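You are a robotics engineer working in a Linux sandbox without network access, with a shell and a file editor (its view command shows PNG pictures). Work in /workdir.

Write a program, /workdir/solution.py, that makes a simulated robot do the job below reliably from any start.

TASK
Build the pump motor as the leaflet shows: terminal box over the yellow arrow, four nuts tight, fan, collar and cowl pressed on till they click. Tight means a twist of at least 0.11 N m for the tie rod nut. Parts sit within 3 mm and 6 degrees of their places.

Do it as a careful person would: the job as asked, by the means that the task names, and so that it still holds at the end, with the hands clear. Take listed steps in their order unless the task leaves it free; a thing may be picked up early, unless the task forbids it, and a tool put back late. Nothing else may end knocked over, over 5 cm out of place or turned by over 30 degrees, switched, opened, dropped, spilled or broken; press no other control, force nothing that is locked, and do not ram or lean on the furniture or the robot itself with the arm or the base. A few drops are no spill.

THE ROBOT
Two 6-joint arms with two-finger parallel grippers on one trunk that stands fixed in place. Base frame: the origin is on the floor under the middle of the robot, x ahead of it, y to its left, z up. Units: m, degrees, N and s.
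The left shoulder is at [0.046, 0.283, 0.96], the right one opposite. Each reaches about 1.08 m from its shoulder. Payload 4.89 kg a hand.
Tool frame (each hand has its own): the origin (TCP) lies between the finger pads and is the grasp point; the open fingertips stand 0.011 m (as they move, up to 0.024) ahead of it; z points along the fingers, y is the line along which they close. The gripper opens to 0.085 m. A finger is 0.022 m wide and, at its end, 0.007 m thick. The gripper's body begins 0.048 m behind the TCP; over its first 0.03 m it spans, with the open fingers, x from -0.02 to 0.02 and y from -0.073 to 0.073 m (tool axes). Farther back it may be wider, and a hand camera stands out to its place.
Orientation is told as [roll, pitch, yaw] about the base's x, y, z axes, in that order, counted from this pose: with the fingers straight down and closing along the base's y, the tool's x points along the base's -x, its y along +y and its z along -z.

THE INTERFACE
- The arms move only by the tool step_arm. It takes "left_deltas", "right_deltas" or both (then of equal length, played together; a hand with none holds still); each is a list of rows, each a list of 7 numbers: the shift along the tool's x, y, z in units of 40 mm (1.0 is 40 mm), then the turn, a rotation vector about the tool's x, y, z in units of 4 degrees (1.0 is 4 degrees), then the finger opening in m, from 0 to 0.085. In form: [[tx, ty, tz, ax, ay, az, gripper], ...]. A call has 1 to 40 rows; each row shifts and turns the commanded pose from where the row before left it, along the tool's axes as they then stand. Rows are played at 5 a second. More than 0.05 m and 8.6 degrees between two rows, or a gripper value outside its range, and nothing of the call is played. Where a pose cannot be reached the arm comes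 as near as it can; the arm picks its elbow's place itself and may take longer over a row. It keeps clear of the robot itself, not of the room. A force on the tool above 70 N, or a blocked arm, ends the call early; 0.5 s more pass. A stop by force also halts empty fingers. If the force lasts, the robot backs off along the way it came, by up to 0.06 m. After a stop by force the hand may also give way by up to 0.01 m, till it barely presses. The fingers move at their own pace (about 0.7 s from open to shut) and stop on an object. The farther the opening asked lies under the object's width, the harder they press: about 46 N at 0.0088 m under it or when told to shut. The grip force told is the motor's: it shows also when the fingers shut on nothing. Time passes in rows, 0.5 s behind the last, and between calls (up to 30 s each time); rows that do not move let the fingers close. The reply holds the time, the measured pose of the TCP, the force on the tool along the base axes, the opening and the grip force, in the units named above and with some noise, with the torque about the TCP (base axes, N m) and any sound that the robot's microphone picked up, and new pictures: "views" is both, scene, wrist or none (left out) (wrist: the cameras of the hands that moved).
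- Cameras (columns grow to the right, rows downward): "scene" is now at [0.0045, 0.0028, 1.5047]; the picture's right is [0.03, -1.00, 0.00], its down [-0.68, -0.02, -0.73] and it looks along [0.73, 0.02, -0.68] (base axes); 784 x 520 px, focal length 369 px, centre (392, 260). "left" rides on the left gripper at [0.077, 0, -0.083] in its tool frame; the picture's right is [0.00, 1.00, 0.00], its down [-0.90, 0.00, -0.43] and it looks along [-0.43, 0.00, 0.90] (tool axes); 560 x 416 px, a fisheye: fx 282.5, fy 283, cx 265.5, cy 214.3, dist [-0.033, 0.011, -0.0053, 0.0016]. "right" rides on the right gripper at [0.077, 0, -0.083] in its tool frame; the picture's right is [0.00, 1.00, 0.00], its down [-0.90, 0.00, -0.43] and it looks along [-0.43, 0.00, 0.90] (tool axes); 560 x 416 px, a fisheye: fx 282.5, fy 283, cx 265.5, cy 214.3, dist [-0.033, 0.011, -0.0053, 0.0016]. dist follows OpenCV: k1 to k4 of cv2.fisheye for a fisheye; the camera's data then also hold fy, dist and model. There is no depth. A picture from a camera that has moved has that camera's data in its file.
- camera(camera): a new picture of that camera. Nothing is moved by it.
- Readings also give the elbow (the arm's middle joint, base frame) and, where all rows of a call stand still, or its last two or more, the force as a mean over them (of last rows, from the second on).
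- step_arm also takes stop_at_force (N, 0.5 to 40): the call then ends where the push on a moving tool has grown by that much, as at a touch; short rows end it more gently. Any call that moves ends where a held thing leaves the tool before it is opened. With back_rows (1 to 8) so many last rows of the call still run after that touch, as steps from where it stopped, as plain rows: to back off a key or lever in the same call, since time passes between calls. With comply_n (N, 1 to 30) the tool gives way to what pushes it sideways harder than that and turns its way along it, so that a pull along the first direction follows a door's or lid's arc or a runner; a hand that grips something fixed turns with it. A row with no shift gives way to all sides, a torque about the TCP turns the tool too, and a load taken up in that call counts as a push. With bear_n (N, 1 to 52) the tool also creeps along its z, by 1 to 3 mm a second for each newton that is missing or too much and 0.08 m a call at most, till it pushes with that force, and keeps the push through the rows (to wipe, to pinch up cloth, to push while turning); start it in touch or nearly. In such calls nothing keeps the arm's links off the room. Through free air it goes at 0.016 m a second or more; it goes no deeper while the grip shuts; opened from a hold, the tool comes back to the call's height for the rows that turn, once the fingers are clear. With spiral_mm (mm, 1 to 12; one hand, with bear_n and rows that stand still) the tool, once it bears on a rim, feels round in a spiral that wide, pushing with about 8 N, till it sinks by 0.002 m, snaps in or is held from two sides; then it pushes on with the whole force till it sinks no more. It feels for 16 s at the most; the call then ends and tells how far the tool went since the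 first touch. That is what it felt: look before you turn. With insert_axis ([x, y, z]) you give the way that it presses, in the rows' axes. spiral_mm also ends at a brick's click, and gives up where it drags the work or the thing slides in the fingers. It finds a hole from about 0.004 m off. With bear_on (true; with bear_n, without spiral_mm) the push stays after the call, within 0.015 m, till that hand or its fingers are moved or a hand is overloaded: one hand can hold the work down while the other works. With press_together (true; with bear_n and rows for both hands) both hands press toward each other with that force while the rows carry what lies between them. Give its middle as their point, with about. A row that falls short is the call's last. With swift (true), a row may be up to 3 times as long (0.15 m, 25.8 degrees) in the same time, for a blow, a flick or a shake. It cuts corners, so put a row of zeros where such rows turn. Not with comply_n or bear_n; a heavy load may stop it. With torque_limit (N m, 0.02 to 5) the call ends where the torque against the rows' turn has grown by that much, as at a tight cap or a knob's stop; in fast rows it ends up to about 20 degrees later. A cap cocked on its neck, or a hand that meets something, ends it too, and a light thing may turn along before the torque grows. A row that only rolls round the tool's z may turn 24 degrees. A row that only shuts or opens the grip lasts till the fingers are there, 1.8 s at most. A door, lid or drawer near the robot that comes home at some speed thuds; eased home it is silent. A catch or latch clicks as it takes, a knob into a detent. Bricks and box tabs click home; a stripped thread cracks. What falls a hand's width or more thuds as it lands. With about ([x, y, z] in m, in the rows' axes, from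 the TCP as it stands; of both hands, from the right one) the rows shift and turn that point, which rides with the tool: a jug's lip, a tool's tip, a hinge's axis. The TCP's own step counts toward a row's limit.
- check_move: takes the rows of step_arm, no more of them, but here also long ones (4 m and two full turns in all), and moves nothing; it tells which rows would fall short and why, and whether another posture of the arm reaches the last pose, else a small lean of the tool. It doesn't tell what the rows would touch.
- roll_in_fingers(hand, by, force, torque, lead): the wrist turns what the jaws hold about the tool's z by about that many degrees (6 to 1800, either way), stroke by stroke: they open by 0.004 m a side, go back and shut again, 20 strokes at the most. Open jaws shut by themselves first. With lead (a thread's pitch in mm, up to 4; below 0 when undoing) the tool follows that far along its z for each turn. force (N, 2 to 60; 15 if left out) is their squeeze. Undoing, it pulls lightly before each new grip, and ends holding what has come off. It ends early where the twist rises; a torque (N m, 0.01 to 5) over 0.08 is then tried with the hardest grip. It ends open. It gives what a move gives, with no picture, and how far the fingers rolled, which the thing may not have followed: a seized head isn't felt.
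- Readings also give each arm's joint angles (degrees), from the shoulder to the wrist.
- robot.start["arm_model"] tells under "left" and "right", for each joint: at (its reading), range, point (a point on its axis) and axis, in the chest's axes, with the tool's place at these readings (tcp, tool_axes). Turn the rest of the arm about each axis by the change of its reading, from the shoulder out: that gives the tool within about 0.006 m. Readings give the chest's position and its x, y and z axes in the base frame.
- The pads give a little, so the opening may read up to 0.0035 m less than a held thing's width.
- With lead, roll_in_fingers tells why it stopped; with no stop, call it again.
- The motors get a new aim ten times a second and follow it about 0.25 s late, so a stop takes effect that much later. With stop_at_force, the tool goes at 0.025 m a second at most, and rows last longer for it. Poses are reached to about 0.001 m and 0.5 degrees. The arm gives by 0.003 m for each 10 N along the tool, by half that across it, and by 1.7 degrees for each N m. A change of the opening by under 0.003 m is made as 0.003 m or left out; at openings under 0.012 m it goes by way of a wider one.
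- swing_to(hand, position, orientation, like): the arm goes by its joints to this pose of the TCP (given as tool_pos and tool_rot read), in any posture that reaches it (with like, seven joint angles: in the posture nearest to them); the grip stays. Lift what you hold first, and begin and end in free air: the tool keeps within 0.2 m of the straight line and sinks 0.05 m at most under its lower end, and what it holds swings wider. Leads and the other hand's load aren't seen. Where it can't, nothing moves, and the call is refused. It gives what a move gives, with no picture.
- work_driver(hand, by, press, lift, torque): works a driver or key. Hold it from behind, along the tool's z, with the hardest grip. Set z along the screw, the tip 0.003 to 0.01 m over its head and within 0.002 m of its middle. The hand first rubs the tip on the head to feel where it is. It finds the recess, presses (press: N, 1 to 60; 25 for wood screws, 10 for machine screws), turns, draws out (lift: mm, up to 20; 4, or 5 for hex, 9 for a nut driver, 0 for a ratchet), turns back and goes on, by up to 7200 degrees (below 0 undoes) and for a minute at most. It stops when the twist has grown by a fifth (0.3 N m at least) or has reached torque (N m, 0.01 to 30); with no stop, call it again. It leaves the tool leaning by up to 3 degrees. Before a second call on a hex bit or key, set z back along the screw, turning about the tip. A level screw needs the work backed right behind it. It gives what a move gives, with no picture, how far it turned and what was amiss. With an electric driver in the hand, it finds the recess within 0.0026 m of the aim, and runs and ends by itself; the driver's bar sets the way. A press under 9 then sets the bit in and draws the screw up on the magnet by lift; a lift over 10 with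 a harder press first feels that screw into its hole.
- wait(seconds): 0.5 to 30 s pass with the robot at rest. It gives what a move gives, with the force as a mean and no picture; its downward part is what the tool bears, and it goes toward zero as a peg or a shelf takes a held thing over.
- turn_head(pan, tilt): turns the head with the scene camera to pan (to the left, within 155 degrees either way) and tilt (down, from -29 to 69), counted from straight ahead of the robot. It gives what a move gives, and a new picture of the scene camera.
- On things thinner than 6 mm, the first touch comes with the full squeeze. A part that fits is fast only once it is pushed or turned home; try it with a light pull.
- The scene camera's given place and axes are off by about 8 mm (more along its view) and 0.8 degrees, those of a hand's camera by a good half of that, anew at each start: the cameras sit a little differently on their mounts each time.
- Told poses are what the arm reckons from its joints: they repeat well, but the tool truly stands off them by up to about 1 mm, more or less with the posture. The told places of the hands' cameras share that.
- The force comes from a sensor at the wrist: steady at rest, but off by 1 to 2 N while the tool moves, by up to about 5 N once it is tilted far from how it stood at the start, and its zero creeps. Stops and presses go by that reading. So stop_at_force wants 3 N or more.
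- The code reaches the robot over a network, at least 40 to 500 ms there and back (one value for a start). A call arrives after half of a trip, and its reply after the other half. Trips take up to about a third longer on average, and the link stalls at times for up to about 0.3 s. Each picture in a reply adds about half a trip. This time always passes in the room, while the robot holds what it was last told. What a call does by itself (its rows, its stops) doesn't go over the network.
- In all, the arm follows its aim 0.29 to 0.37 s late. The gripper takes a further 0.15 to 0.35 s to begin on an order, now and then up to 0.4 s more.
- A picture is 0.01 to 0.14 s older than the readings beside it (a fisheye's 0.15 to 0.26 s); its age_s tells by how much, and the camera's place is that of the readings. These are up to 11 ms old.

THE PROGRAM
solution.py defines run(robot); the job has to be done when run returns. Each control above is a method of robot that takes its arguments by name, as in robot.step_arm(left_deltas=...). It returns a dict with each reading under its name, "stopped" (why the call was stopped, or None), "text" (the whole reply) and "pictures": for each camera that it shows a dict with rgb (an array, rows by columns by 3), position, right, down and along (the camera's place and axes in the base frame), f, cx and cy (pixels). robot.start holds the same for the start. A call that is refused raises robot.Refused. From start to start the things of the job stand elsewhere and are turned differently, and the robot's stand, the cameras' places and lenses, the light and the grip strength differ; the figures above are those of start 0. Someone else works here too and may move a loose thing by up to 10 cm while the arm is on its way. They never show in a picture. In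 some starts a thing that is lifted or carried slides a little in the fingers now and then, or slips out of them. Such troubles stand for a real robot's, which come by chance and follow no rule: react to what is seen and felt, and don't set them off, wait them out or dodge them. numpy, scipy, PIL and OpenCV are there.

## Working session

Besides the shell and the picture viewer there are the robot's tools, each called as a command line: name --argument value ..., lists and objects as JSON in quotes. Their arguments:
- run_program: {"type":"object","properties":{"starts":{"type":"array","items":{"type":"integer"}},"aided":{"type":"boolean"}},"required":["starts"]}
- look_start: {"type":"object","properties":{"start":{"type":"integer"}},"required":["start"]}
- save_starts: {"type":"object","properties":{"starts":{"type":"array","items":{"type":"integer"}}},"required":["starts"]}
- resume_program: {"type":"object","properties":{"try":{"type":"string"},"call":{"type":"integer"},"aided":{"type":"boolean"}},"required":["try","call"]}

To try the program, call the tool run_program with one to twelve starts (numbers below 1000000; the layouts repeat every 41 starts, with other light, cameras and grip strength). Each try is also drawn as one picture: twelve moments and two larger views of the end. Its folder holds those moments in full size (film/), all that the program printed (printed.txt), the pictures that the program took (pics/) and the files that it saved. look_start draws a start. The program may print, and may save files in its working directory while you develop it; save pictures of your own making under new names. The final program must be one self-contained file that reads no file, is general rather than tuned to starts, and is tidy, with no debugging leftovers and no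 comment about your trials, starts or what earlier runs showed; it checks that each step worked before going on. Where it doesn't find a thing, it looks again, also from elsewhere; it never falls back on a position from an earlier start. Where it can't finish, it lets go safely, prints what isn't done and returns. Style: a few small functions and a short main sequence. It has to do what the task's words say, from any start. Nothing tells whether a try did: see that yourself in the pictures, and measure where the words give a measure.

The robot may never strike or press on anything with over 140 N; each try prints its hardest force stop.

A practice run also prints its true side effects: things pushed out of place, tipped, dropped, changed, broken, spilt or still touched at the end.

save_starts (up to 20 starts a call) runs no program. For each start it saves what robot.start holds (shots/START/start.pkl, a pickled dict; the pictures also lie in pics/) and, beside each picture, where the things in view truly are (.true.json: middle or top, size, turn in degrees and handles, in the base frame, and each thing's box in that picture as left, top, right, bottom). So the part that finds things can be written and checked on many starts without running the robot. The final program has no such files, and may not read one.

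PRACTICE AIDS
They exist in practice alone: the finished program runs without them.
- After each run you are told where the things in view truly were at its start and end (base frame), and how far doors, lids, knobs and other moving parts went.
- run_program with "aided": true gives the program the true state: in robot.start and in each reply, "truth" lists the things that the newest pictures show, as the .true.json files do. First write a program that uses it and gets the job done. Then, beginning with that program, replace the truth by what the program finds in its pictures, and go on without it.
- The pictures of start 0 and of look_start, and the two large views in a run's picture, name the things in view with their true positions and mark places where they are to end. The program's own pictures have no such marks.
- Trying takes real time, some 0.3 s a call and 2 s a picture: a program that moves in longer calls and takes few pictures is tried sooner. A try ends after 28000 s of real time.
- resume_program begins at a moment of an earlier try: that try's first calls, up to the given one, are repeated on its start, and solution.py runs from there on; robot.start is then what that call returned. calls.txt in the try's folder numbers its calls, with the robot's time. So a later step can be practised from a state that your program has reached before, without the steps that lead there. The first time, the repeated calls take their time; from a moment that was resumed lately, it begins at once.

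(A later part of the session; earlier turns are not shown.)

```bash
cd /workdir; cat dev/part1.py
```

```text
"""Builds the pump motor on its jig. Lengths are in mm, angles in degrees, forces in N."""
from dataclasses import dataclass, field, replace
from itertools import product

import cv2
import numpy as np
from scipy import ndimage, optimize
from scipy.spatial.transform import Rotation

UP = np.array([0., 0., 1.])
BENCH = 740  # rough height of the bench top; each hand measures it anew on the jig


class Failure(Exception):
    """A step could not be done."""


class Slip(Failure):
    """A part left the fingers."""


# ---------------------------------------------------------------- shapes of the parts

def turn(yaw):
    return Rotation.from_euler('z', yaw, degrees=True).as_matrix()


def tip(lean):
    return Rotation.from_rotvec([*lean, 0], degrees=True).as_matrix()


def wrap(angle, period=360):
    return (angle + period / 2) % period - period / 2


def circle(radius, height, centre=(0, 0), count=60):
    """Edge samples (point, tangent) on a level circle."""
    turns = turn(np.arange(count) * 360 / count)
    return np.stack([turns[..., 0] * radius + (*centre, height), turns[..., 1]], 1)


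def outline(corners, count=8):
    """Edge samples (point, tangent) along a chain of straight edges."""
    corners = np.array(corners, float)
    return np.array([(a + (b - a) * t, (b - a) / np.linalg.norm(b - a))
                     for a, b in zip(corners, corners[1:]) for t in np.linspace(0.12, 0.88, count)])


@dataclass(eq=False)
class Kind:
    """A part's shape, counted from the middle of its foot."""
    name: str
    rings: list  # (radius, height) of the circles that show from above
    shade: list  # (radius, height) of a dark band and of a lighter one
    solids: list  # (x, y, half length, half width, rounding, height) of the room it takes
    marks: list = field(default_factory=list)  # edges that show how it is turned
    period: float = 360  # turn after which the marks repeat
    count: int = 1
    stands: tuple = (0,)  # heights above the bench at which it may lie
    tone: callable = np.mean  # of a colour, by which the bands are told apart

    def __post_init__(self):
        self.circles = np.vstack([circle(*ring) for ring in self.rings])
        self.edges = np.vstack([self.circles, *self.marks])
        self.radius, self.top = max(self.rings)[0], UP * max(height for _, height in self.rings)


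@dataclass(eq=False)
class Part:
    kind: Kind
    foot: np.ndarray
    yaw: float = 0.
    lean: tuple = (0, 0)  # about the base's x and y

    @property
    def top(self):
        return self.foot + tip(self.lean) @ self.kind.top

    def placed(self, edges):
        """These edge samples of its shape, in the base frame."""
        return edges @ (tip(self.lean) @ turn(self.yaw)).T + (self.foot, np.zeros(3))


RODS = [np.array([38.9 * x, 38.9 * y, 0]) for x, y in ((1, 1), (-1, -1), (1, -1), (-1, 1))]
JIG = Kind('jig', [(18.4, 51), (23.2, 51), (35.8, 55), (39.2, 55)], [(4, 35), (37.5, 55)],
           [(0, 0, 80, 80, 0, 7), (0, 0, 0, 0, 45, 51), (0, 0, 9, 76, 0, 50),
            *[(*rod[:2], 0, 0, 4, 146) for rod in RODS]],
           [outline([(80, 80, 7), (-80, 80, 7), (-80, -80, 7), (80, -80, 7), (80, 80, 7)], 12),
            outline([(-52, 0, 7), (-78.5, 16, 7), (-78.5, -16, 7), (-52, 0, 7)], 20)])
WASHER = Kind('wave washer', [(16.9, 2), (13, 2)], [(15, 2), (10, 2)], [(0, 0, 0, 0, 17, 2)],
              [outline([(30, 24, -10), (-30, 24, -10), (-30, -24, -10), (30, -24, -10), (30, 24, -10)])],
              180, stands=(14, 0))
BEARING = Kind('bearing', [(17.5, 11), (14.3, 11), (10.5, 11), (7.3, 11)], [(4, 11), (12.4, 11)],
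               [(0, 0, 0, 0, 17.5, 11)], count=2)
ROTOR = Kind('rotor', [(5.8, 160), (23.4, 98)], [(45, 0), (18, 98)],
             [(0, 0, 0, 0, 26, 100), (0, 0, 0, 0, 8, 160)], stands=(5,))
STATOR = Kind('stator housing', [(44.8, 76), (39.5, 76), (26.8, 68)], [(12, 69), (42, 76)],
              [(0, 0, 0, 0, 52, 76), (-60, 0, 17, 25, 0, 66)],
              [outline([(-46, 25, 65), (-76.5, 25, 65), (-76.5, -25, 65), (-46, -25, 65)], 16),
               outline([(-60.5, 25, 65), (-60.5, -25, 65)], 16)])
SHIELD = Kind('rear end shield', [(22.4, 19), (7.2, 19), (45, 9), (41.8, 13)], [(3, 19), (15, 19)],
              [(0, 0, 0, 0, 60, 19)], [circle(r, 12, rod[:2], 16) for rod in RODS for r in (3.4, 7)], 90)
NUT = Kind('nut', [(2.9, 9), (5.2, 9)], [(1, 9), (4.1, 9)], [(0, 0, 0, 0, 6, 9)],
           [outline([turn(a) @ (5.77, 0, 9) for a in range(0, 361, 60)])], 60, count=4)
TOPPLED_NUT = Kind('nut', [(5.7, 5)], [(12, 0), (2, 8)], [(0, 0, 0, 0, 7, 10)],
                   [outline([(4.5, y, z), (-4.5, y, z), (-4.5, -y, z), (4.5, -y, z), (4.5, y, z)])
                    for y, z in ((5.77, 5), (2.9, 10))], 90, count=4, tone=lambda rgb: rgb[0] / rgb[1])
FAN = Kind('fan', [(12.1, 22), (5.9, 22), (39.2, 2)], [(3, 22), (9, 22)], [(0, 0, 0, 0, 39, 12), (0, 0, 0, 0, 12, 22)])
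COLLAR = Kind('collar', [(11, 8), (6, 8)], [(3, 8), (8.5, 8)], [(0, 0, 0, 0, 11, 8)])
COWL = Kind('cowl', [(26.1, 50), (45.6, 36)], [(15, 50), (75, 0)], [(0, 0, 0, 0, 46, 36), (0, 0, 0, 0, 26, 50)])
STANDS = {ROTOR: replace(ROTOR, solids=[(0, 0, 0, 0, 25, 55), (0, 0, 32, 32, 0, 0)]),
          WASHER: replace(WASHER, solids=[(0, 0, 30, 24, 0, -10), (20, 0, 8, 6, 0, 0), (-20, 0, 8, 6, 0, 0)])}
LARGEST_FIRST = (SHIELD, STATOR, COWL, FAN, ROTOR, BEARING, WASHER, COLLAR, NUT, TOPPLED_NUT)
LEANS = [np.zeros(2)] + [turn(way)[:2, 0] * size for size in (12, 24, 36) for way in range(0, 360, 720 // size)]

# An open finger's outline along the tool's axes, and the hand camera's told place along its own.
FINGER = np.vstack([outline([(10.7, 49.5, 0), (10.7, 49.5, 9)]), outline([(-10.8, 42.8, 6), (-10.8, 42.8, -14)]),
                    outline([(8.6, 49.5, 10.8), (8.6, 42.8, 10.8), (-8.5, 42.8, 10.8)])])
EYE = np.array([0, -33.7, -108.1])


# ---------------------------------------------------------------- seeing

def sample(image, pixels):
    rows = pixels.reshape(-1, *pixels.shape[-2:]).astype(np.float32)
    values = cv2.remap(image, rows, None, cv2.INTER_LINEAR, borderMode=cv2.BORDER_REPLICATE)
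    return values.reshape(*pixels.shape[:-1], -1)


class View:
    """A hand camera's picture. The mount (shift, turn) corrects the camera's told place."""

    def __init__(self, picture, pose, opening, mount):
        self.picture, self.pose, self.opening = picture, pose, opening
        self.image = cv2.GaussianBlur(np.sqrt(picture['rgb'].astype(np.float32)), None, 0.6)
        self.slopes = np.dstack([cv2.Scharr(self.image, -1, *way) / 32 for way in ((1, 0), (0, 1))])
        self.grain = np.median((self.slopes[:250, 100:-100] ** 2).sum(-1))
        self.set_mount(mount)

    def set_mount(self, mount):
        axes = Rotation.from_matrix(np.array([self.picture[key] for key in ('right', 'down', 'along')]).T)
        self.eye = self.pose.at + axes.apply(EYE + mount[:3])
        self.axes = (axes * Rotation.from_rotvec(mount[3:], degrees=True)).as_matrix()
        return self

    def project(self, points):
        lens, local = self.picture, (points - self.eye) @ self.axes
        off = np.hypot(local[..., 0], local[..., 1]) + 1e-9
        angle = np.arctan2(off, local[..., 2])
        scale = angle * np.polyval([*lens['dist'][::-1], 1], angle ** 2) / off
        return local[..., :2] * scale[..., None] * (lens['f'], lens['fy']) + (lens['cx'], lens['cy'])

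    def shows(self, pixels):
        """Which pixels lie inside the lens's circle and clear of the fingers."""
        u, v = pixels[..., 0] - self.picture['cx'], pixels[..., 1] - self.picture['cy']
        return (np.hypot(u, v) < 260) & (pixels[..., 1] > 2) & (v < np.where(np.abs(u) < self.opening, 140, 32))

    def edge_slopes(self, edges):
        """The picture's slope across and along each edge sample, and whether it is in sight."""
        pixels = self.project(edges[:, 0])
        way = self.project(edges[:, 0] + 0.1 * edges[:, 1]) - pixels
        way /= np.linalg.norm(way, axis=-1, keepdims=True) + 1e-12
        du, dv = np.split(sample(self.slopes, pixels), 2, -1)
        across = np.linalg.norm(du * way[:, 1:] - dv * way[:, :1], axis=-1)
        along = np.linalg.norm(du * way[:, :1] + dv * way[:, 1:], axis=-1)
        return across, along, self.shows(pixels)

    def colour(self, points):
        return np.median(sample(self.image, self.project(points)), 0)


def sharpness(views, part, edges):
    """How strongly the pictures show these edges of the part; it peaks where they lie exactly."""
    edges = part.placed(edges)
    slopes = (view.edge_slopes(edges) for view in views)
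    return sum(np.mean(np.sqrt(np.maximum(across - along, 0)) * seen) for across, along, seen in slopes)


def likeness(view, part):
    """Up to 1 where the picture shows the part's circles there, whatever the light."""
    across, along, seen = view.edge_slopes(part.placed(part.kind.circles))
    fits = (across ** 2 - along ** 2) / (across ** 2 + along ** 2 + 6 * view.grain)
    return fits[seen].mean() if seen.mean() > 0.5 else 0.


def shaded(view, part):
    """Whether the picture is dark and light where the part is."""
    dark, light = (part.kind.tone(view.colour(part.placed(circle(*band))[:, 0])) for band in part.kind.shade)
    return light > 1.1 * dark


def recognised(view, part):
    return shaded(view, part) and likeness(view, part) > 0.6


def climb(score, start, step):
    """The nearest top of a score."""
    corners = np.vstack([np.zeros(len(start)), np.eye(len(start))])
    best = optimize.minimize(lambda x: -score(start + x * step), corners[0], method='Nelder-Mead',
                             options={'initial_simplex': corners, 'xatol': 0.05, 'fatol': 1})
    return start + best.x * step


def fit_lean(views, part):
    """The place and lean of a part that may lie askew. A lean too slight to tell counts as none."""
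    def leaning(x):
        return Part(kind, x[:3] - tip(x[3:]) @ kind.top, 0, x[3:])

    def score(x):
        return sharpness(views, leaning(x), kind.circles)

    kind = part.kind
    if kind.radius < 10:
        return part
    leans = [part.lean + 0.75 * lean for lean in LEANS[:7]]
    x = max((climb(score, np.r_[part.top, lean], np.array([0.8, 0.8, 1.5, 3, 3])) for lean in leans), key=score)
    x[3:] *= np.hypot(*x[3:]) > max(2.5, 80 / kind.radius)
    return leaning(x)


def fit(views, part):
    """The part's exact place and turn, from a guess that is good to about a millimetre."""
    def score(edges, foot, yaw=0):
        return sharpness(views, replace(part, foot=foot, yaw=yaw), edges)

    kind = part.kind
    foot = climb(lambda at: score(kind.circles, at), part.foot, 0.6)
    if not kind.marks:
        return replace(part, foot=foot)
    yaw = max(np.arange(0, kind.period, 1.5), key=lambda yaw: score(np.vstack(kind.marks), foot, yaw))
    pose = climb(lambda x: score(kind.edges, x[:3], x[3]), np.r_[foot, yaw], 0.4)
    return replace(part, foot=pose[:3], yaw=wrap(pose[3], kind.period))


def ring_votes(view, radius, grid):
    """For each point of a flat 1 mm grid, how well the edges round it run along a ring."""
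    pixels = view.project(grid)
    seen = view.shows(pixels)
    flat = cv2.GaussianBlur(sample(view.image, pixels), None, 0.7)
    slope = (cv2.Scharr(flat, -1, 0, 1) + 1j * cv2.Scharr(flat, -1, 1, 0)) / 32
    ways = (slope ** 2).sum(-1) * seen / ((np.abs(slope) ** 2).sum(-1) + 6 * view.grain)
    span = np.arange(-int(radius) - 2, int(radius) + 3)
    spokes = span[:, None] + 1j * span
    band = np.maximum(0, 1 - np.abs(np.abs(spokes) - radius))
    kernel = band / band.sum() * np.exp(2j * np.angle(spokes))
    votes = sum(cv2.filter2D(side(ways).astype(np.float32), -1, side(kernel)) for side in (np.real, np.imag))
    return votes, seen / np.linalg.norm(grid - view.eye, axis=-1) ** 4 + 1e-15


def scan(views, middle, reach, number):
    """The likeliest places of a part in a square round this one, the best first, with their votes."""
    margin, axes = int(middle.kind.radius) + 5, tip(middle.lean)
    span, inner = np.arange(-reach - margin, reach + margin + 1.), (slice(margin, -margin),) * 2
    feet = middle.foot + np.stack(np.meshgrid(span, span, [0], indexing='ij'), -1)[:, :, 0] @ axes.T
    votes, weights = zip(*[ring_votes(view, radius, feet + height * axes[:, 2])
                           for view in views for radius, height in middle.kind.rings])
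    total = np.average(votes, 0, weights)[inner]
    peaks = total == ndimage.maximum_filter(total, 11)
    hits = sorted(zip(feet[inner][peaks], total[peaks]), key=lambda hit: -hit[1])
    return [(replace(middle, foot=foot), vote) for foot, vote in hits[:number]]


def find_askew(views, kind, top, reach):
    """The best match for a part that may lean any way, with its top within reach of this point."""
    middles = [Part(kind, top + tip(lean) @ (UP * rise - kind.top), 0, lean)
               for lean in (LEANS if kind.radius > 10 else LEANS[:1]) for rise in range(-reach, reach + 1, 5)]
    hits = sorted((scan(views, middle, reach, 1)[0] for middle in middles), key=lambda hit: -hit[1])
    parts = [fit_lean(views, part) for part, _ in hits[:4]]
    return fit(views, max(parts, key=lambda part: sharpness(views, part, kind.circles)))
```

```bash
cd /workdir; cat dev/part2.py
```

```text
# ---------------------------------------------------------------- moving

@dataclass
class Pose:
    """Place and axes of a hand's grasp point."""
    at: np.ndarray
    axes: np.ndarray

    def __add__(self, shift):
        return Pose(self.at + shift, self.axes)

    def back(self, distance):
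        return self + -distance * self.axes[:, 2]

    def at_height(self, height):
        return self + UP * (height - self.at[2])

    def way_to(self, goal):
        """The shift and the turn, along the tool's axes, that lead to the goal."""
        spin = Rotation.from_matrix(self.axes.T @ goal.axes).as_rotvec(degrees=True)
        return np.array([(goal.at - self.at) @ self.axes, spin])

    def after(self, way):
        return Pose(self.at + self.axes @ way[0], self.axes @ Rotation.from_rotvec(way[1], degrees=True).as_matrix())


def pointing(yaw, tilt, spin=0):
    """Tool axes with the fingers leaning forward by tilt, toward the heading yaw."""
    return Rotation.from_euler('zyz', [spin, -tilt, yaw], degrees=True).as_matrix() @ np.diag([-1., 1., -1.])


def finger_reach(opening):
    """How far the fingertips stand ahead of the grasp point."""
    return np.sqrt(57 ** 2 - (opening / 2 - 6) ** 2) - 33


class Arm:
    """One arm: the pose it was last told to take (aim), its readings, and what its camera has found."""

    def __init__(self, robot, side):
        self.robot, self.side = robot, side
        self.sign = 1 if side == 'left' else -1
        self.shoulder = 1000 * np.add(robot.start['chest position'], robot.start['arm_model'][side]['point'][0])
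        self.mount, self.opening, self.clicked = np.zeros(6), 85, False
        self.jig, self.parts, self.hold = None, [], None
        self.read(robot.start)
        self.aim = self.pose

    def read(self, reply):
        readings = {key[len(self.side) + 1:]: value for key, value in reply.items() if key.startswith(self.side)}
        axes = Rotation.from_euler('xyz', readings['tool_rot'], degrees=True).as_matrix() @ pointing(0, 0)
        self.pose = Pose(1000 * np.array(readings['tool_pos']), axes)
        self.width = 1000 * readings['gripper_width']
        self.force, self.torque = np.array(readings.get('mean force', readings['ft_force'])), readings['torque']
        self.clicked |= 'snap' in str(reply.get('heard'))
        self.stopped = reply['stopped']

    def row(self, way):
        return [*(way / [[40], [4]]).ravel().tolist(), self.opening / 1000]

    def rows(self, *poses):
        """Rows that carry the aim through these poses, rounded as the robot rounds them."""
        rows = []
        for pose in poses:
            shift, spin = self.aim.way_to(pose)
            way = np.array([shift.round(1), spin.round(2)])
            self.aim = self.aim.after(way)
            rows.append(self.row(way))
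        return rows

    def line(self, goal, step=45, eased=False):
        start, way = self.aim, self.aim.way_to(goal)
        count = int(max(np.linalg.norm(way, axis=1) / (step, 8)) * (1.6 if eased else 1)) + 1
        shares = np.arange(1, count + 1) / count
        if eased:
            shares = np.sin(shares * np.pi / 2) ** 2
        return self.rows(*[start.after(way * share) for share in shares])

    def pause(self):
        return self.rows(self.aim)

    def play(self, rows, **options):
        """Plays the rows and tells whether they ran to their end."""
        for first in range(0, len(rows), 40):
            self.read(self.robot.step_arm(**{self.side + '_deltas': rows[first:first + 40]}, **options))
            if self.stopped:
                self.aim = self.pose
                break
        if self.hold and self.width < min(self.hold.width, self.hold.step.width) - 1.3:
            name, self.hold = self.hold.step.kind.name, None
            raise Slip(f'the {name} slipped out')
        return not self.stopped

    def glide(self, rows, **options):
        """Plays rows that end in free air, where the readings show what the aim is off by."""
        if not self.play(rows, **options):
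            return False
        miss = self.aim.way_to(self.pose)
        self.aim = self.aim.after(miss * (1 if np.linalg.norm(miss[0]) > 2 else 0.4))
        return True

    def move(self, goal, step=45):
        while not self.glide(self.line(goal, step, eased=bool(self.hold)) + self.pause()):
            if 'left the tool' not in self.stopped:
                raise Failure(f'the {self.side} arm is blocked')

    def feel(self, goal, step=5):
        """Moves slowly, stops at a touch, and tells whether the way was free."""
        return self.glide(self.line(goal, step), stop_at_force=6)

    def jaws(self, opening):
        self.opening = min(opening, 85)
        self.play(self.pause())

    def look(self):
        self.play(self.pause())
        return View(self.robot.camera(camera=self.side)['pictures'][self.side], self.pose, self.width, self.mount)

    def heading(self, point):
        return np.degrees(np.arctan2(*(point - self.shoulder)[1::-1]))

    def reaches(self, pose):
        """Whether the arm gets there from above, with a little to spare."""
        pose = pose + turn(self.heading(pose.at))[:, 0] * 6
        above = pose.at_height(self.cruise_height())
        rows = [self.row(self.aim.way_to(above)), self.row(above.way_to(pose))]
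        return not any('fall short' in key for key in self.robot.check_move(**{self.side + '_deltas': rows}))

    def cruise_height(self):
        """Height of the grasp point at which the hand and its load clear everything."""
        return BENCH + 192 + max(28, self.hold.hang if self.hold else 0)

    def rise(self):
        if self.aim.at[2] < self.cruise_height() - 1:
            self.move(self.aim.at_height(self.cruise_height()), 25)

    def cruise(self, pose):
        """Goes up, and across to above the pose."""
        self.rise()
        self.move(pose.at_height(max(pose.at[2], self.cruise_height())))

    def approach(self, pose, opening):
        """Brings the open fingers to a pose on the jig, from above where it lies far aside."""
        if np.linalg.norm((self.aim.at - pose.at)[:2]) > 25:
            self.cruise(pose)
        self.jaws(opening)
        self.feel(pose)

    def park(self):
        self.cruise(Pose(np.array([520, 330 * self.sign, BENCH + 300.]), pointing(0, 0)))


# ---------------------------------------------------------------- finding

def room(points, parts):
    """The least distance from these points to the parts, below zero inside one."""
    least = np.inf
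    for part in parts:
        local = (points - part.foot) @ turn(part.yaw)
        for x, y, length, width, rounding, height in part.kind.solids:
            out = np.abs(local[:, :2] - (x, y)) - (length, width)
            aside = np.linalg.norm(np.maximum(out, 0), axis=1) + np.minimum(out.max(1), 0) - rounding
            least = min(least, np.maximum(aside, local[:, 2] - height).min())
    return least


def unhidden(views, part, others):
    """The views whose line of sight to the part none of the others blocks."""
    return [view for view in views if room(np.linspace(view.eye, part.top - 3 * UP, 200), others) > 0]


def tour(arm, round_number):
    """Pictures of this arm's half of the bench, from other places in each round."""
    shift = turn(100 * round_number)[:, 0] * 50 * min(round_number, 1)
    axes = pointing(20 * (round_number % 2) * -arm.sign, 12)
    arm.rise()
    arm.jaws(85)
    views = []
    for x, y in ((690, 330), (880, 330), (880, 120), (690, 120)):
        arm.cruise(Pose(np.array([x, y * arm.sign, BENCH + 250]) + shift, axes))
        views.append(arm.look())
    return views


def sight_jig(view, foot, reach):
    """The jig as one picture shows it."""
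    ray = foot + JIG.top - view.eye
    ray /= np.linalg.norm(ray)
    hits = [scan([view], Part(JIG, foot + depth * ray), reach, 1)[0] for depth in (-8, 0, 8)]
    foot = max(hits, key=lambda hit: hit[1])[0].foot
    ways = np.array([*view.axes.T[:2], 4 * ray])
    shift = climb(lambda x: sharpness([view], Part(JIG, foot + x @ ways), JIG.circles), np.zeros(3), 0.5) @ ways
    return Part(JIG, foot + shift)


def sight_finger(view, side):
    """Where the middle of an open finger is, and where the picture shows it."""
    edges = FINGER * (1, side, 1) @ view.pose.axes.T + (view.pose.at, np.zeros(3))
    ways, middle = view.axes.T[:2], edges[:, 0].mean(0)

    def score(x):
        across, along, _ = view.edge_slopes(edges + (x @ ways, np.zeros(3)))
        return np.sqrt(np.maximum(across - along, 0)).sum()

    return middle, middle + climb(score, max(np.mgrid[-4:4:17j, -4:4:17j].reshape(2, -1).T, key=score), 0.3) @ ways


def solve_mount(views, mount, foot, fingers):
    """The camera's mount and the jig's place on which all these pictures agree."""
    jigs = [(view, sight_jig(view.set_mount(mount), foot, 25)) for view in views]
    sights = [(view, None, jig.top) for view, jig in jigs if likeness(view, jig) > 0.55]
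    if len(sights) < 5:
        raise Failure('the jig is not seen well enough')
    sights += [(view, *sight_finger(view, side)) for view in views for side in fingers]
    sights = [(view, known, (shown - view.eye) @ view.axes) for view, known, shown in sights]

    def misses(x):
        errors = [x[:3] / 5, x[3:6] / 0.35]
        for view, known, shown in sights:
            point = (x[6:] + JIG.top if known is None else known) - view.set_mount(x[:6]).eye
            miss, ray = point @ view.axes - shown, shown / np.linalg.norm(shown)
            errors.append((miss - 0.9 * ray * (miss @ ray)) / 0.3)
        return np.concatenate(errors)

    x = optimize.least_squares(misses, np.r_[mount, foot], loss='soft_l1').x
    return x[:6], x[6:]


def find_jig(arm):
    """Finds the jig and sets the hand's camera true on it. Gives the pictures of the bench."""
    for round_number in range(3):
        views = tour(arm, round_number)
        jigs = [(view, sight_jig(view, np.array([830, 0, BENCH]), 180)) for view in views[2:]]
        view, jig = max(jigs, key=lambda sight: likeness(*sight))
        if likeness(view, jig) > 0.65:
            break
    else:
        raise Failure('the jig was not found')
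    close, foot = [], jig.foot
    for yaw, tilt, ahead, aside in ((-55, 20, 0, 0), (-20, 25, 90, 50), (-20, 35, 0, 0), (0, 15, 20, -70),
                                    (30, 30, 100, 0), (55, 20, 0, 40)):
        axes = pointing(arm.heading(foot) + yaw * arm.sign, tilt)
        height = arm.cruise_height() - foot[2] - JIG.top[2] + ahead * axes[2, 0]
        arm.cruise(Pose(foot + JIG.top - axes @ (ahead, aside, height / -axes[2, 2]), axes))
        close.append(arm.look())
    for fingers in ((), (1, -1)):
        arm.mount, foot = solve_mount(views[2:] + close, arm.mount, foot, fingers)
    arm.jig = Part(JIG, foot, fit([view.set_mount(arm.mount) for view in close], Part(JIG, foot)).yaw)
    return [view.set_mount(arm.mount) for view in views]


def guesses(arm, views, kind):
    """The likeliest places of such a part on the arm's half of the bench."""
    middles = [Part(kind, np.array([830, 200 * arm.sign, arm.jig.foot[2] + stand])) for stand in kind.stands]
    return [part for middle in middles for part, _ in scan(views, middle, 320, 2 * kind.count + 3)]


def survey(job, arm, views):
    """Notes the loose parts in these pictures that the arm has still to fit."""
    wanted = [step.kind for step in job.todo if step.side == arm.side]
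    wanted += [TOPPLED_NUT] * wanted.count(NUT)
    arm.parts = []
    for kind in (kind for kind in LARGEST_FIRST if kind in wanted):
        found = []
        for guess in guesses(arm, views, kind):
            part = fit(views, guess)
            free = unhidden(views, part, job.fixed + arm.parts + found)
            if abs(part.foot[2] - guess.foot[2]) < 10 and any(recognised(view, part) for view in free):
                found.append(part)
        found.sort(key=lambda part: -sum(likeness(view, part) for view in views))
        arm.parts += found[:wanted.count(kind)]
    note('survey ' + ' '.join('%s(%d %d %d %d)' % (p.kind.name[:3], *p.foot.round(), p.yaw) for p in arm.parts), arm)


def find_propped(job, arm, views, kind):
    """Such a part where it lies on the bench propped on something, or None."""
    for guess in guesses(arm, views, kind):
        if room(np.array([guess.top]), arm.parts) > 0:
            part = find_askew(views, kind, guess.top + UP * 8, 15)
            note('propped? %s lean %s like %s ' % (part.foot.round(1), np.round(part.lean, 1), [round(float(likeness(v, part)), 2) for v in views]), arm)
            if sum(recognised(view, part) for view in unhidden(views, part, job.fixed + arm.parts)) > 1:
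                return part
    return None


def find_on_jig(arm, seat):
    """The part as it lies on the jig, in its seat or caught above it, or None."""
    views, height = [], arm.cruise_height() + 20 + 0.7 * seat.kind.top[2]
    for yaw, ahead in ((-40, 0), (0, 30), (40, 0)):
        axes = pointing(arm.heading(seat.foot) + yaw, 20)
        arm.cruise(Pose(seat.foot + axes @ (-ahead, 0, (seat.foot[2] - height) / -axes[2, 2]), axes))
        views.append(arm.look())
    reach = 20 + int(0.7 * seat.kind.radius)
    part = find_askew(views, seat.kind, seat.top + UP * (reach - 5), reach)
    note('fallen %s y%.1f lean %s like %s ' % ((part.foot - seat.foot).round(1), part.yaw, np.round(part.lean, 1), [round(float(likeness(v, part)), 2) for v in views]), arm)
    possible = part.foot[2] > seat.foot[2] - 5
    return part if possible and np.median([likeness(view, part) for view in views]) > 0.42 else None
```

```bash
cd /workdir; cat dev/part3.py
```

```text
# ---------------------------------------------------------------- gripping

LAST_LOOK = 45  # how far short of a grip the hand stops to measure the part
SHIFTS = sorted(np.mgrid[-90:91:30, -90:91:30, :1].reshape(3, -1).T, key=np.linalg.norm)


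@dataclass(eq=False)
class Step:
    """How a part is gripped and where it goes."""
    kind: Kind
    side: str
    width: float  # between the pads
    tips: float  # height of the pads' lowest corner above the part's foot
    tilts: tuple  # leans of the fingers, the best first
    seat: np.ndarray  # place of the part's foot on the jig
    slack: float  # how far above that it may stop and still be on its way in
    force: float = 0  # with which it is pushed before it is let go
    finish: callable = None  # then brings it home, and tells whether it is
    squeeze: float = 0  # opening asked for while it is held
    offset: tuple = (0, 0)  # of the grip from its axis, ahead and to the left


@dataclass
class Hold:
    """A grip: the part as it lay, and the hand's pose, heading, tilt and opening on it."""
    step: Step
    part: Part
    pose: Pose
    yaw: float
    tilt: float
    width: float = 0

    @property
    def hang(self):
        return (self.pose.at - self.part.foot) @ tip(self.part.lean)[:, 2]

    def pose_at(self, foot, yaw):
        """The pose, with the hand at this heading, that puts the part's foot there, upright."""
        turned = turn(yaw - self.yaw) @ tip(self.part.lean).T
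        return Pose(foot + turned @ (self.pose.at - self.part.foot), turned @ self.pose.axes)


def grip_pose(step, part, yaw, tilt):
    if step is HOOK:  # one finger inside the stator's rim and one on its terminal box
        axes, tips = pointing(yaw, tilt, 90), turn(yaw) @ (-56.3, 0, step.tips - 6.5)
    else:
        axes, behind = pointing(yaw, tilt), np.interp(tilt, (0, 10, 25, 33), (11, 5, 3, 1.5))
        tips = turn(yaw) @ (step.offset[0] - behind, step.offset[1], step.tips) - 11 * axes[:, 0]
    return Pose(part.foot + tip(part.lean) @ tips, tip(part.lean) @ axes).back(finger_reach(step.width))


def hand_points(pose, opening):
    """Points all over the hand: fingers, linkage, body and camera."""
    half, end = opening / 2, finger_reach(opening)
    boxes = [(-11, 11, half, half + 7, end - 12, end), (-11, 11, half, half + 14, -22, end - 12),
             (-15, 15, half, half + 28, -45, -22), (-19, 19, 0, max(62, half + 28), -95, -45),
             (-53, 53, 0, 20, -200, -88), (-38, 38, 0, 42, -200, -88), (38, 98, 0, 22, -115, -83)]
    points = np.vstack([np.mgrid[x0:x1:6j, y0:y1:6j, z0:z1:6j].reshape(3, -1).T for x0, x1, y0, y1, z0, z1 in boxes])
    return np.vstack([points, points * (1, -1, 1)]) @ pose.axes.T + pose.at


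def grip_headings(arm, step, part):
    heading = arm.heading(part.foot)
    if step is HOOK or part.kind in (NUT, TOPPLED_NUT):
        return [yaw for yaw in part.yaw + part.kind.period * np.arange(-3, 4) if abs(yaw - heading) < 100]
    if part.kind is STATOR:  # beside the terminal box, half way to where it is to be turned
        return [(heading + part.yaw) / 2 + swerve for swerve in (-15, 0, 15)]
    return [heading + swerve for swerve in range(-90, 91, 15)]


def plan_grip(arm, step, parts, obstacles, tried=()):
    """The grip on one of these parts that leaves the hand the most room, or None."""
    plans = []
    for part in (part for part in parts if part.kind is step.kind):
        others = [other for other in obstacles if other is not part]
        for rank, tilt in enumerate(step.tilts):
            for yaw in grip_headings(arm, step, part):
                pose = grip_pose(step, part, yaw, tilt)
                hand = np.vstack([hand_points(pose.back(back), step.width + 12) for back in (0, LAST_LOOK)])
                clear = room(hand, others)
                misses = sum(np.linalg.norm(part.foot - old.part.foot) < 15 and abs(yaw - old.yaw) < 25
                             for old in tried if old and old.tilt == tilt)
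                merit = min(clear, 15) - abs(yaw - arm.heading(part.foot)) / 20 - 5 * rank - 8 * misses
                if clear > -2 and hand[:, 2].min() > arm.jig.foot[2] - 5:
                    plans.append((merit, Hold(step, part, pose, yaw, tilt)))
    return next((plan for _, plan in sorted(plans, key=lambda plan: -plan[0]) if arm.reaches(plan.pose)), None)


def glimpse(arm, part):
    """A new picture, and the part where that shows it."""
    view = arm.look()
    return view, max(scan([view], part, 8, 3), key=lambda hit: hit[1] + 0.3 * shaded(view, hit[0]))[0]


def inspect(arm, part, pose):
    """Measures a part from above and again close up. None where it is no longer there."""
    arm.cruise(pose + UP * 50)
    far, part = glimpse(arm, part)
    if likeness(far, part) < 0.35 or not arm.feel(pose):
        return None
    near, part = glimpse(arm, part)
    views, ray = [far, near], (part.top - near.eye) / (part.top - near.eye)[2]
    along = [replace(part, foot=part.foot + ray * rise) for rise in np.arange(-4, 4.1, 0.5)]
    part = fit(views, fit_lean(views, max(along, key=lambda part: sharpness(views, part, part.kind.circles))))
    worse, better = sorted(likeness(view, part) for view in views)
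    note('seen %s lean %s %.2f %.2f' % (part.foot.round(1), np.round(part.lean), worse, better), arm, when=any(part.lean) or worse < 0.7)
    if worse < 0.3 or worse + better < 0.9:
        return None
    too_low = min((arm.jig.foot[2] + stand - part.foot[2] for stand in part.kind.stands), key=abs)
    if abs(too_low) < 4 and not any(part.lean):  # the bench's height tells the depth as well as the pictures do
        part.foot += ray * too_low / 2
    return part


def release(arm, step):
    arm.hold = None
    arm.jaws(step.width + 8)
    arm.move(arm.aim.back(12), 6)


def take(arm, plan):
    """Measures the planned part close up, grips it, and tells whether it is in the fingers."""
    step = plan.step
    arm.rise()
    arm.jaws(step.width + 12)
    part = inspect(arm, plan.part, plan.pose.back(LAST_LOOK))
    if part is None or not grip_headings(arm, step, part):
        return False
    yaw = min(grip_headings(arm, step, part), key=lambda yaw: abs(yaw - plan.yaw))
    pose = grip_pose(step, part, yaw, plan.tilt)
    arm.move(pose.back(LAST_LOOK - 10))
    arm.feel(pose, 4)
    note('touch %.1f' % (arm.pose.at[2] - pose.at[2]), arm, when=bool(arm.stopped))
    if arm.pose.at[2] > pose.at[2] + 2.5:
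        return False
    arm.jaws(step.squeeze)
    if abs(arm.width - step.width) > 1.5:
        release(arm, step)
        return False
    part.foot += pose.axes[:, 1] * pose.way_to(arm.pose)[0, 1]  # the fingers draw it to their middle
    arm.hold = Hold(step, part, arm.pose, yaw, plan.tilt, arm.width)
    arm.parts.remove(plan.part)
    note('gripped tilt %d' % plan.tilt, arm)
    if np.hypot(*part.lean) > 8:  # draws it off whatever it is caught on
        arm.move(arm.aim + tip(part.lean)[:, 2] * (20 + part.kind.top[2] * 0.7), 6)
    return True


def pick(job, arm, step, tried):
    """Plans a grip, notes it among those tried, and tells whether it has taken the part."""
    tried.append(plan_grip(arm, step, arm.parts, job.fixed + arm.parts, tried))
    return tried[-1] is not None and take(arm, tried[-1])


def shift_stator(job, arm):
    """Drags the stator by its rim to the nearest place at which it can be hooked, its box toward the arm."""
    if not pick(job, arm, RIM, []):
        return
    hold, others = arm.hold, job.fixed + arm.parts
    base = np.vstack([circle(radius, 3) for radius in (20, 40, 58)])
    for foot in hold.part.foot + SHIFTS:
        goal = Part(STATOR, foot + UP * (arm.jig.foot[2] - foot[2]), arm.heading(foot))
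        pose = hold.pose_at(goal.foot, hold.yaw + goal.yaw - hold.part.yaw)
        if room(goal.placed(base)[:, 0], others) > 0 and arm.reaches(pose) and plan_grip(arm, HOOK, [goal], others):
            arm.move(pose, 8)
            break
    release(arm, RIM)


def upend_nut(job, arm):
    """Takes a nut that lies on its side, and sets it down on its face with the hand laid low."""
    tried = []
    if not any(pick(job, arm, UPEND, tried) for _ in range(2)):  # only the width in the jaws tells along from across
        return
    hold, others = arm.hold, job.fixed + arm.parts
    laid = replace(hold, part=replace(hold.part, lean=turn(hold.yaw)[:2, 1] * -65))
    for foot, swerve in product(hold.part.foot + UP * 2 + SHIFTS, (-120, 120)):
        pose = laid.pose_at(foot, arm.heading(foot) + swerve)
        if room(np.array([foot]), others) > 35 and room(hand_points(pose, 20), others) > 10 and arm.reaches(pose):
            set_down(arm, pose)
            return
    set_down(arm, hold.pose)


def carry(arm, goal):
    """Brings the held part to above the goal."""
    arm.move(arm.aim + UP * 20, 10)
    if arm.hold.step.kind is not ROTOR:
        arm.cruise(goal)
        return
    height = arm.jig.foot[2] + 67 + arm.hold.hang  # too long to lift over the tie rods, it passes between two of them
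    gates = [arm.jig.foot + turn(arm.jig.yaw + angle)[:, 0] * 125 for angle in (0, 90, 180, 270)]
    gate = min(gates, key=lambda gate: np.linalg.norm(gate - arm.hold.part.foot))
    arm.move(arm.aim.at_height(height), 15)
    if np.linalg.norm((goal.at - arm.aim.at)[:2]) > 50:
        arm.move(Pose(gate, goal.axes).at_height(height), 20)
    if not arm.feel(goal.at_height(height)):
        raise Failure('the rotor does not pass between the tie rods')


def set_down(arm, pose):
    step = arm.hold.step
    carry(arm, pose)
    arm.feel(pose, 3)
    note('set down', arm, pose)
    release(arm, step)


# ---------------------------------------------------------------- fitting

SEARCH = [np.zeros(3)] + [turn(angle + 30 * (size > 2))[:, 0] * size
                          for size in (1.1, 2.2) for angle in (0, 180, 60, 240, 120, 300)]
KEYED = (STATOR, SHIELD)  # the terminal box goes over the arrow, the ears over the tie rods


def placing_heading(arm, foot):
    hold, heading = arm.hold, arm.heading(foot)
    if hold.step.kind in KEYED:
        return heading + wrap(hold.yaw - hold.part.yaw + arm.jig.yaw - heading, hold.step.kind.period)
    return arm.jig.yaw if arm.side == 'left' else heading


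def insert(arm, foot):
    """Lowers the held part toward its seat, feeling round for the way in where it catches."""
    yaw = placing_heading(arm, foot)
    goal = arm.hold.pose_at(foot, yaw)
    carry(arm, goal)
    for offset in SEARCH:
        spot = goal + turn(yaw) @ offset
        arm.move(spot.at_height(arm.aim.at[2]))
        if arm.aim.at[2] < goal.at[2] + 14 or arm.feel(spot + UP * 10, 4):
            arm.feel(spot, 1.5)
        note('lowered', arm, goal)
        if arm.pose.at[2] < goal.at[2] + arm.hold.step.slack:
            return True
        arm.move(arm.pose + UP * 4)
    return False


def push(arm, force):
    """Presses straight down till this force is reached or something clicks, and eases off."""
    start, rest = arm.aim, arm.force[2]
    for _ in range(20):
        if arm.force[2] - rest > force or arm.clicked:
            break
        arm.play(arm.line(arm.aim + UP * -3) + arm.pause())
    note('pushed %s' % arm.clicked, arm, start)
    arm.move(start.at_height(arm.pose.at[2] + 0.5), 8)


def press_top(arm, step, part):
    """Presses on the part with the fingertips, and tells by their height whether it is home."""
    tips = replace(step, width=24 if step.width > 40 else 14, tips=step.kind.top[2])
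    goal = grip_pose(tips, part, *((arm.jig.yaw, 0) if arm.side == 'left' else (arm.heading(part.foot), 25)))
    arm.cruise(goal + UP * 20)
    arm.approach(goal + UP * 10, tips.width)
    arm.feel(goal + UP * -2, 2)
    push(arm, 40 if arm.side == 'left' else 55)
    note('pressed', arm, goal)
    return arm.pose.at[2] < goal.at[2] + 2


def click_on(arm, step, part):
    if not arm.clicked:
        press_top(arm, step, part)
    return arm.clicked


def look_in(arm, step, part):
    """Looks whether the washer lies on the floor of its pocket."""
    floor = part.foot - UP * 10.5
    for back in (35, 95):
        arm.approach(grip_pose(step, part, arm.jig.yaw, 0).back(back), step.width + 8)
        view = arm.look()
        seen, _ = scan([view], Part(WASHER, floor), 2, 1)[0]
        note('washer %s %.2f' % ((seen.foot - floor).round(1), likeness(view, seen)), arm)
        if recognised(view, seen):
            return True
    return False


# ---------------------------------------------------------------- nuts

PITCH = 1
TIGHT = 0.13  # N m: what the task asks for, and a margin for the sensor's noise
STROKES = 17  # of a third of a turn each, from a tie rod's tip to just short of the shield


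def nut_pose(nut, yaw):
    return grip_pose(replace(NUTS[0], tips=2), nut, yaw, NUTS[0].tilts[0])


def reach_nut(arm, nut):
    """Sets the open fingers round a nut on its tie rod. The nut's yaw is the hand's heading on it."""
    pose = nut_pose(nut, nut.yaw)
    arm.approach(pose.back(20), 18)
    arm.feel(pose)


def swing(arm, nut, yaw, pace, turning):
    """Rows that swing the fingers round a nut to this heading, following the thread where they turn it."""
    rows, count = [], int(np.ceil(abs(yaw - nut.yaw) / pace - 0.01))
    for step in np.diff(np.linspace(nut.yaw, yaw, count + 1)):
        nut.yaw += step
        nut.foot = nut.foot + UP * turning * PITCH * step / 360
        rows += arm.rows(nut_pose(nut, nut.yaw))
    return rows


def run_down(arm, step, nut):
    """Spins the nut down its thread."""
    heading = nut.yaw = arm.heading(nut.foot)
    nut.foot = nut.foot - UP * 0.5
    reach_nut(arm, nut)
    for _ in range(STROKES):
        arm.opening = 16
        rows = arm.pause() + swing(arm, nut, heading + 60, 24, False) + arm.pause()
        arm.opening = 0
        rows += arm.pause() + swing(arm, nut, heading - 60, 20, True) + arm.pause()
        if not arm.play(rows, swift=True) or arm.width < step.width - 1.5:
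            release(arm, step)
            raise Slip('a nut did not stay on its tie rod')
        nut.foot[:2] += 0.05 * arm.force[:2]  # the sideways push shows where the tie rod truly is
    note('stroke %s' % nut.foot.round(1), arm, nut=nut)
    release(arm, step)
    return True


def twist(arm, nut):
    """The mean twist about the nut's axis."""
    readings = []
    for _ in range(4):
        arm.read(arm.robot.wait(seconds=0.5))
        readings.append(arm.torque[2] + np.cross(arm.pose.at - nut.foot, arm.force)[2] / 1000)
    return np.mean(readings)


def turn_home(arm, nut, last):
    """Turns the gripped nut, to this heading at most. Tells whether its corners began to force the jaws apart."""
    narrowest, flats = arm.width, NUTS[0].width
    note('%.1f' % narrowest, arm, log=True)
    while nut.yaw > last and arm.width > flats - 1.5:
        arm.play(swing(arm, nut, nut.yaw - 6, 6, True))
        narrowest = min(narrowest, arm.width)
        note('%d' % round(10 * arm.width - 100), arm, log=True)
        if arm.width > max(narrowest + 0.25, flats + 0.65):
            nut.yaw += 9  # the nut lags behind the jaws by now
            return True
    return False


def tighten(arm, nut):
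    """Turns a nut till it stands fast, and measures the twist that it then bears."""
    heading = arm.heading(nut.foot)
    for _ in range(10):
        nut.yaw = heading + 30 + wrap(nut.yaw - heading - 30, 60)
        reach_nut(arm, nut)
        arm.jaws(0)
        fast = turn_home(arm, nut, heading - 60)
        loaded = twist(arm, nut)
        arm.jaws(18)
        borne = loaded - twist(arm, nut)
        note('twist %.2f %s yaw %d' % (borne, fast, nut.yaw), arm, nut=nut)
        arm.move(arm.aim.back(20))
        if fast and borne > TIGHT:
            return
    raise Failure('a nut does not get tight')


# ---------------------------------------------------------------- the job

HOOK = Step(STATOR, 'right', 40.8, 66, (18,), UP * 52, 3.5, 14, squeeze=20)
RIM = replace(HOOK, width=5.5, tips=68, tilts=(33, 45), squeeze=0, offset=(0, -42))
UPEND = Step(TOPPLED_NUT, 'right', 11, 1, (0,), None, 0, offset=(-7.5, 0))
CORE = [Step(WASHER, 'left', 34, -1, (0,), UP * 52.5, 4, 0, look_in, squeeze=32),
        Step(BEARING, 'left', 35, 3, (0,), UP * 44, 6.5, 14, press_top),
        Step(ROTOR, 'left', 12, 132, (0,), UP * 18, 6, 14),
        HOOK,
        Step(BEARING, 'left', 35, 1, (0, 15), UP * 126, 5, 14),
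        Step(SHIELD, 'left', 45.7, 9, (0, 10, 20), UP * 124, 7.5, 14, press_top)]
NUTS = [Step(NUT, 'right', 10, 1.5, (33,), rod + UP * 142, 1.3, 0, run_down) for rod in RODS]
TOP = [Step(FAN, 'right', 24, 12, (25,), UP * 146, 5, 42, click_on),
       Step(COLLAR, 'right', 22, 1.5, (25,), UP * 168.5, 4, 42, click_on),
       Step(COWL, 'right', 52, 35, (30, 38), UP * 133, 6, 42, click_on)]


class Job:
    """The two arms, the one at work, the steps still to do and what stands fixed on the bench."""

    def __init__(self, robot):
        self.arms = {side: Arm(robot, side) for side in ('left', 'right')}
        self.arm, self.todo, self.fixed = self.arms['right'], CORE + NUTS + TOP, []

    def use(self, side):
        """The arm of this side, with the other one out of its way."""
        if self.arm.side != side:
            self.arm.park()
            self.arm = self.arms[side]
        return self.arm


def look_round(job):
    for side in ('right', 'left'):
        arm = job.use(side)
        views = find_jig(arm)
        job.fixed = [arm.jig]
        note('jig %s %.1f' % (arm.jig.foot.round(1), arm.jig.yaw), arm)
        survey(job, arm, views)
        job.fixed += [replace(part, kind=STANDS[part.kind]) for part in arm.parts if part.kind in STANDS]


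def bring(job, arm, step, seat, tried):
    """Picks a part up, sets it on its way in and lets go. Tells whether that worked."""
    if not pick(job, arm, step, tried):
        note('miss %s' % (tried[-1] and (tried[-1].part.foot.round(), round(tried[-1].yaw), tried[-1].tilt),), arm)
        if step.kind is NUT:
            upend_nut(job, arm)
        elif step is HOOK and tried[-1] is None:
            shift_stator(job, arm)
        return False
    if not insert(arm, seat.foot):
        set_down(arm, arm.hold.pose)
        return False
    arm.hold = None
    if step.force:
        push(arm, step.force)
    release(arm, step)
    return True


def look_again(job, arm, step, seat, round_number):
    """Looks over the bench anew, and on the jig where the part is missing. Tells whether it fell into its place."""
    views = tour(arm, round_number)
    survey(job, arm, views)
    if sum(part.kind.name == step.kind.name for part in arm.parts) >= sum(todo.kind is step.kind for todo in job.todo):
        return False
    fallen = find_propped(job, arm, views, step.kind)
    fallen = fallen or (seat if step.kind is WASHER else find_on_jig(arm, seat))  # the washer's own step looks there
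    if not fallen:
        return False
    off = fallen.foot - seat.foot
    turned = step.kind in KEYED and abs(wrap(fallen.yaw - seat.yaw, step.kind.period)) > 3
    if np.hypot(*off[:2]) < 2.5 and off[2] < step.slack and np.hypot(*fallen.lean) < 4 and not turned:
        return True
    arm.parts = [fallen] + [part for part in arm.parts if part.kind is not step.kind]
    return False


def mount(job, step):
    """Fits a part. One that is not where it was, gets away or does not go in is looked for and taken up anew."""
    arm, tried = job.use(step.side), []
    for attempt in range(8):
        seat, arm.clicked = Part(step.kind, arm.jig.foot + turn(arm.jig.yaw) @ step.seat, arm.jig.yaw), False
        try:
            fell_in = attempt > 0 and look_again(job, arm, step, seat, attempt - 1)
            if (fell_in or bring(job, arm, step, seat, tried)) and (not step.finish or step.finish(arm, step, seat)):
                job.fixed.append(seat)
                job.todo.remove(step)
                return seat
        except Slip as slip:
            print(f'Looking again: {slip}.')
            note('SLIP', arm)
    raise Failure(f'the {step.kind.name} could not be fitted')


def build(job):
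    look_round(job)
    for step in CORE:
        mount(job, step)
    nuts = [mount(job, step) for step in NUTS]
    for nut in nuts + nuts:  # crosswise, and all once more
        tighten(job.arm, nut)
    for step in TOP:
        mount(job, step)


def run(robot):
    job = Job(robot)
    try:
        build(job)
        print('Done: the motor is built.')
    except (Failure, robot.Refused) as trouble:
        print(f'Not done: {trouble}. Still to fit:', ', '.join(step.kind.name for step in job.todo))
    try:
        if job.arm.hold:
            set_down(job.arm, job.arm.hold.pose)
        job.arm.park()
    except (Failure, robot.Refused) as trouble:
        print(f'The hand could not be taken clear: {trouble}.')
```

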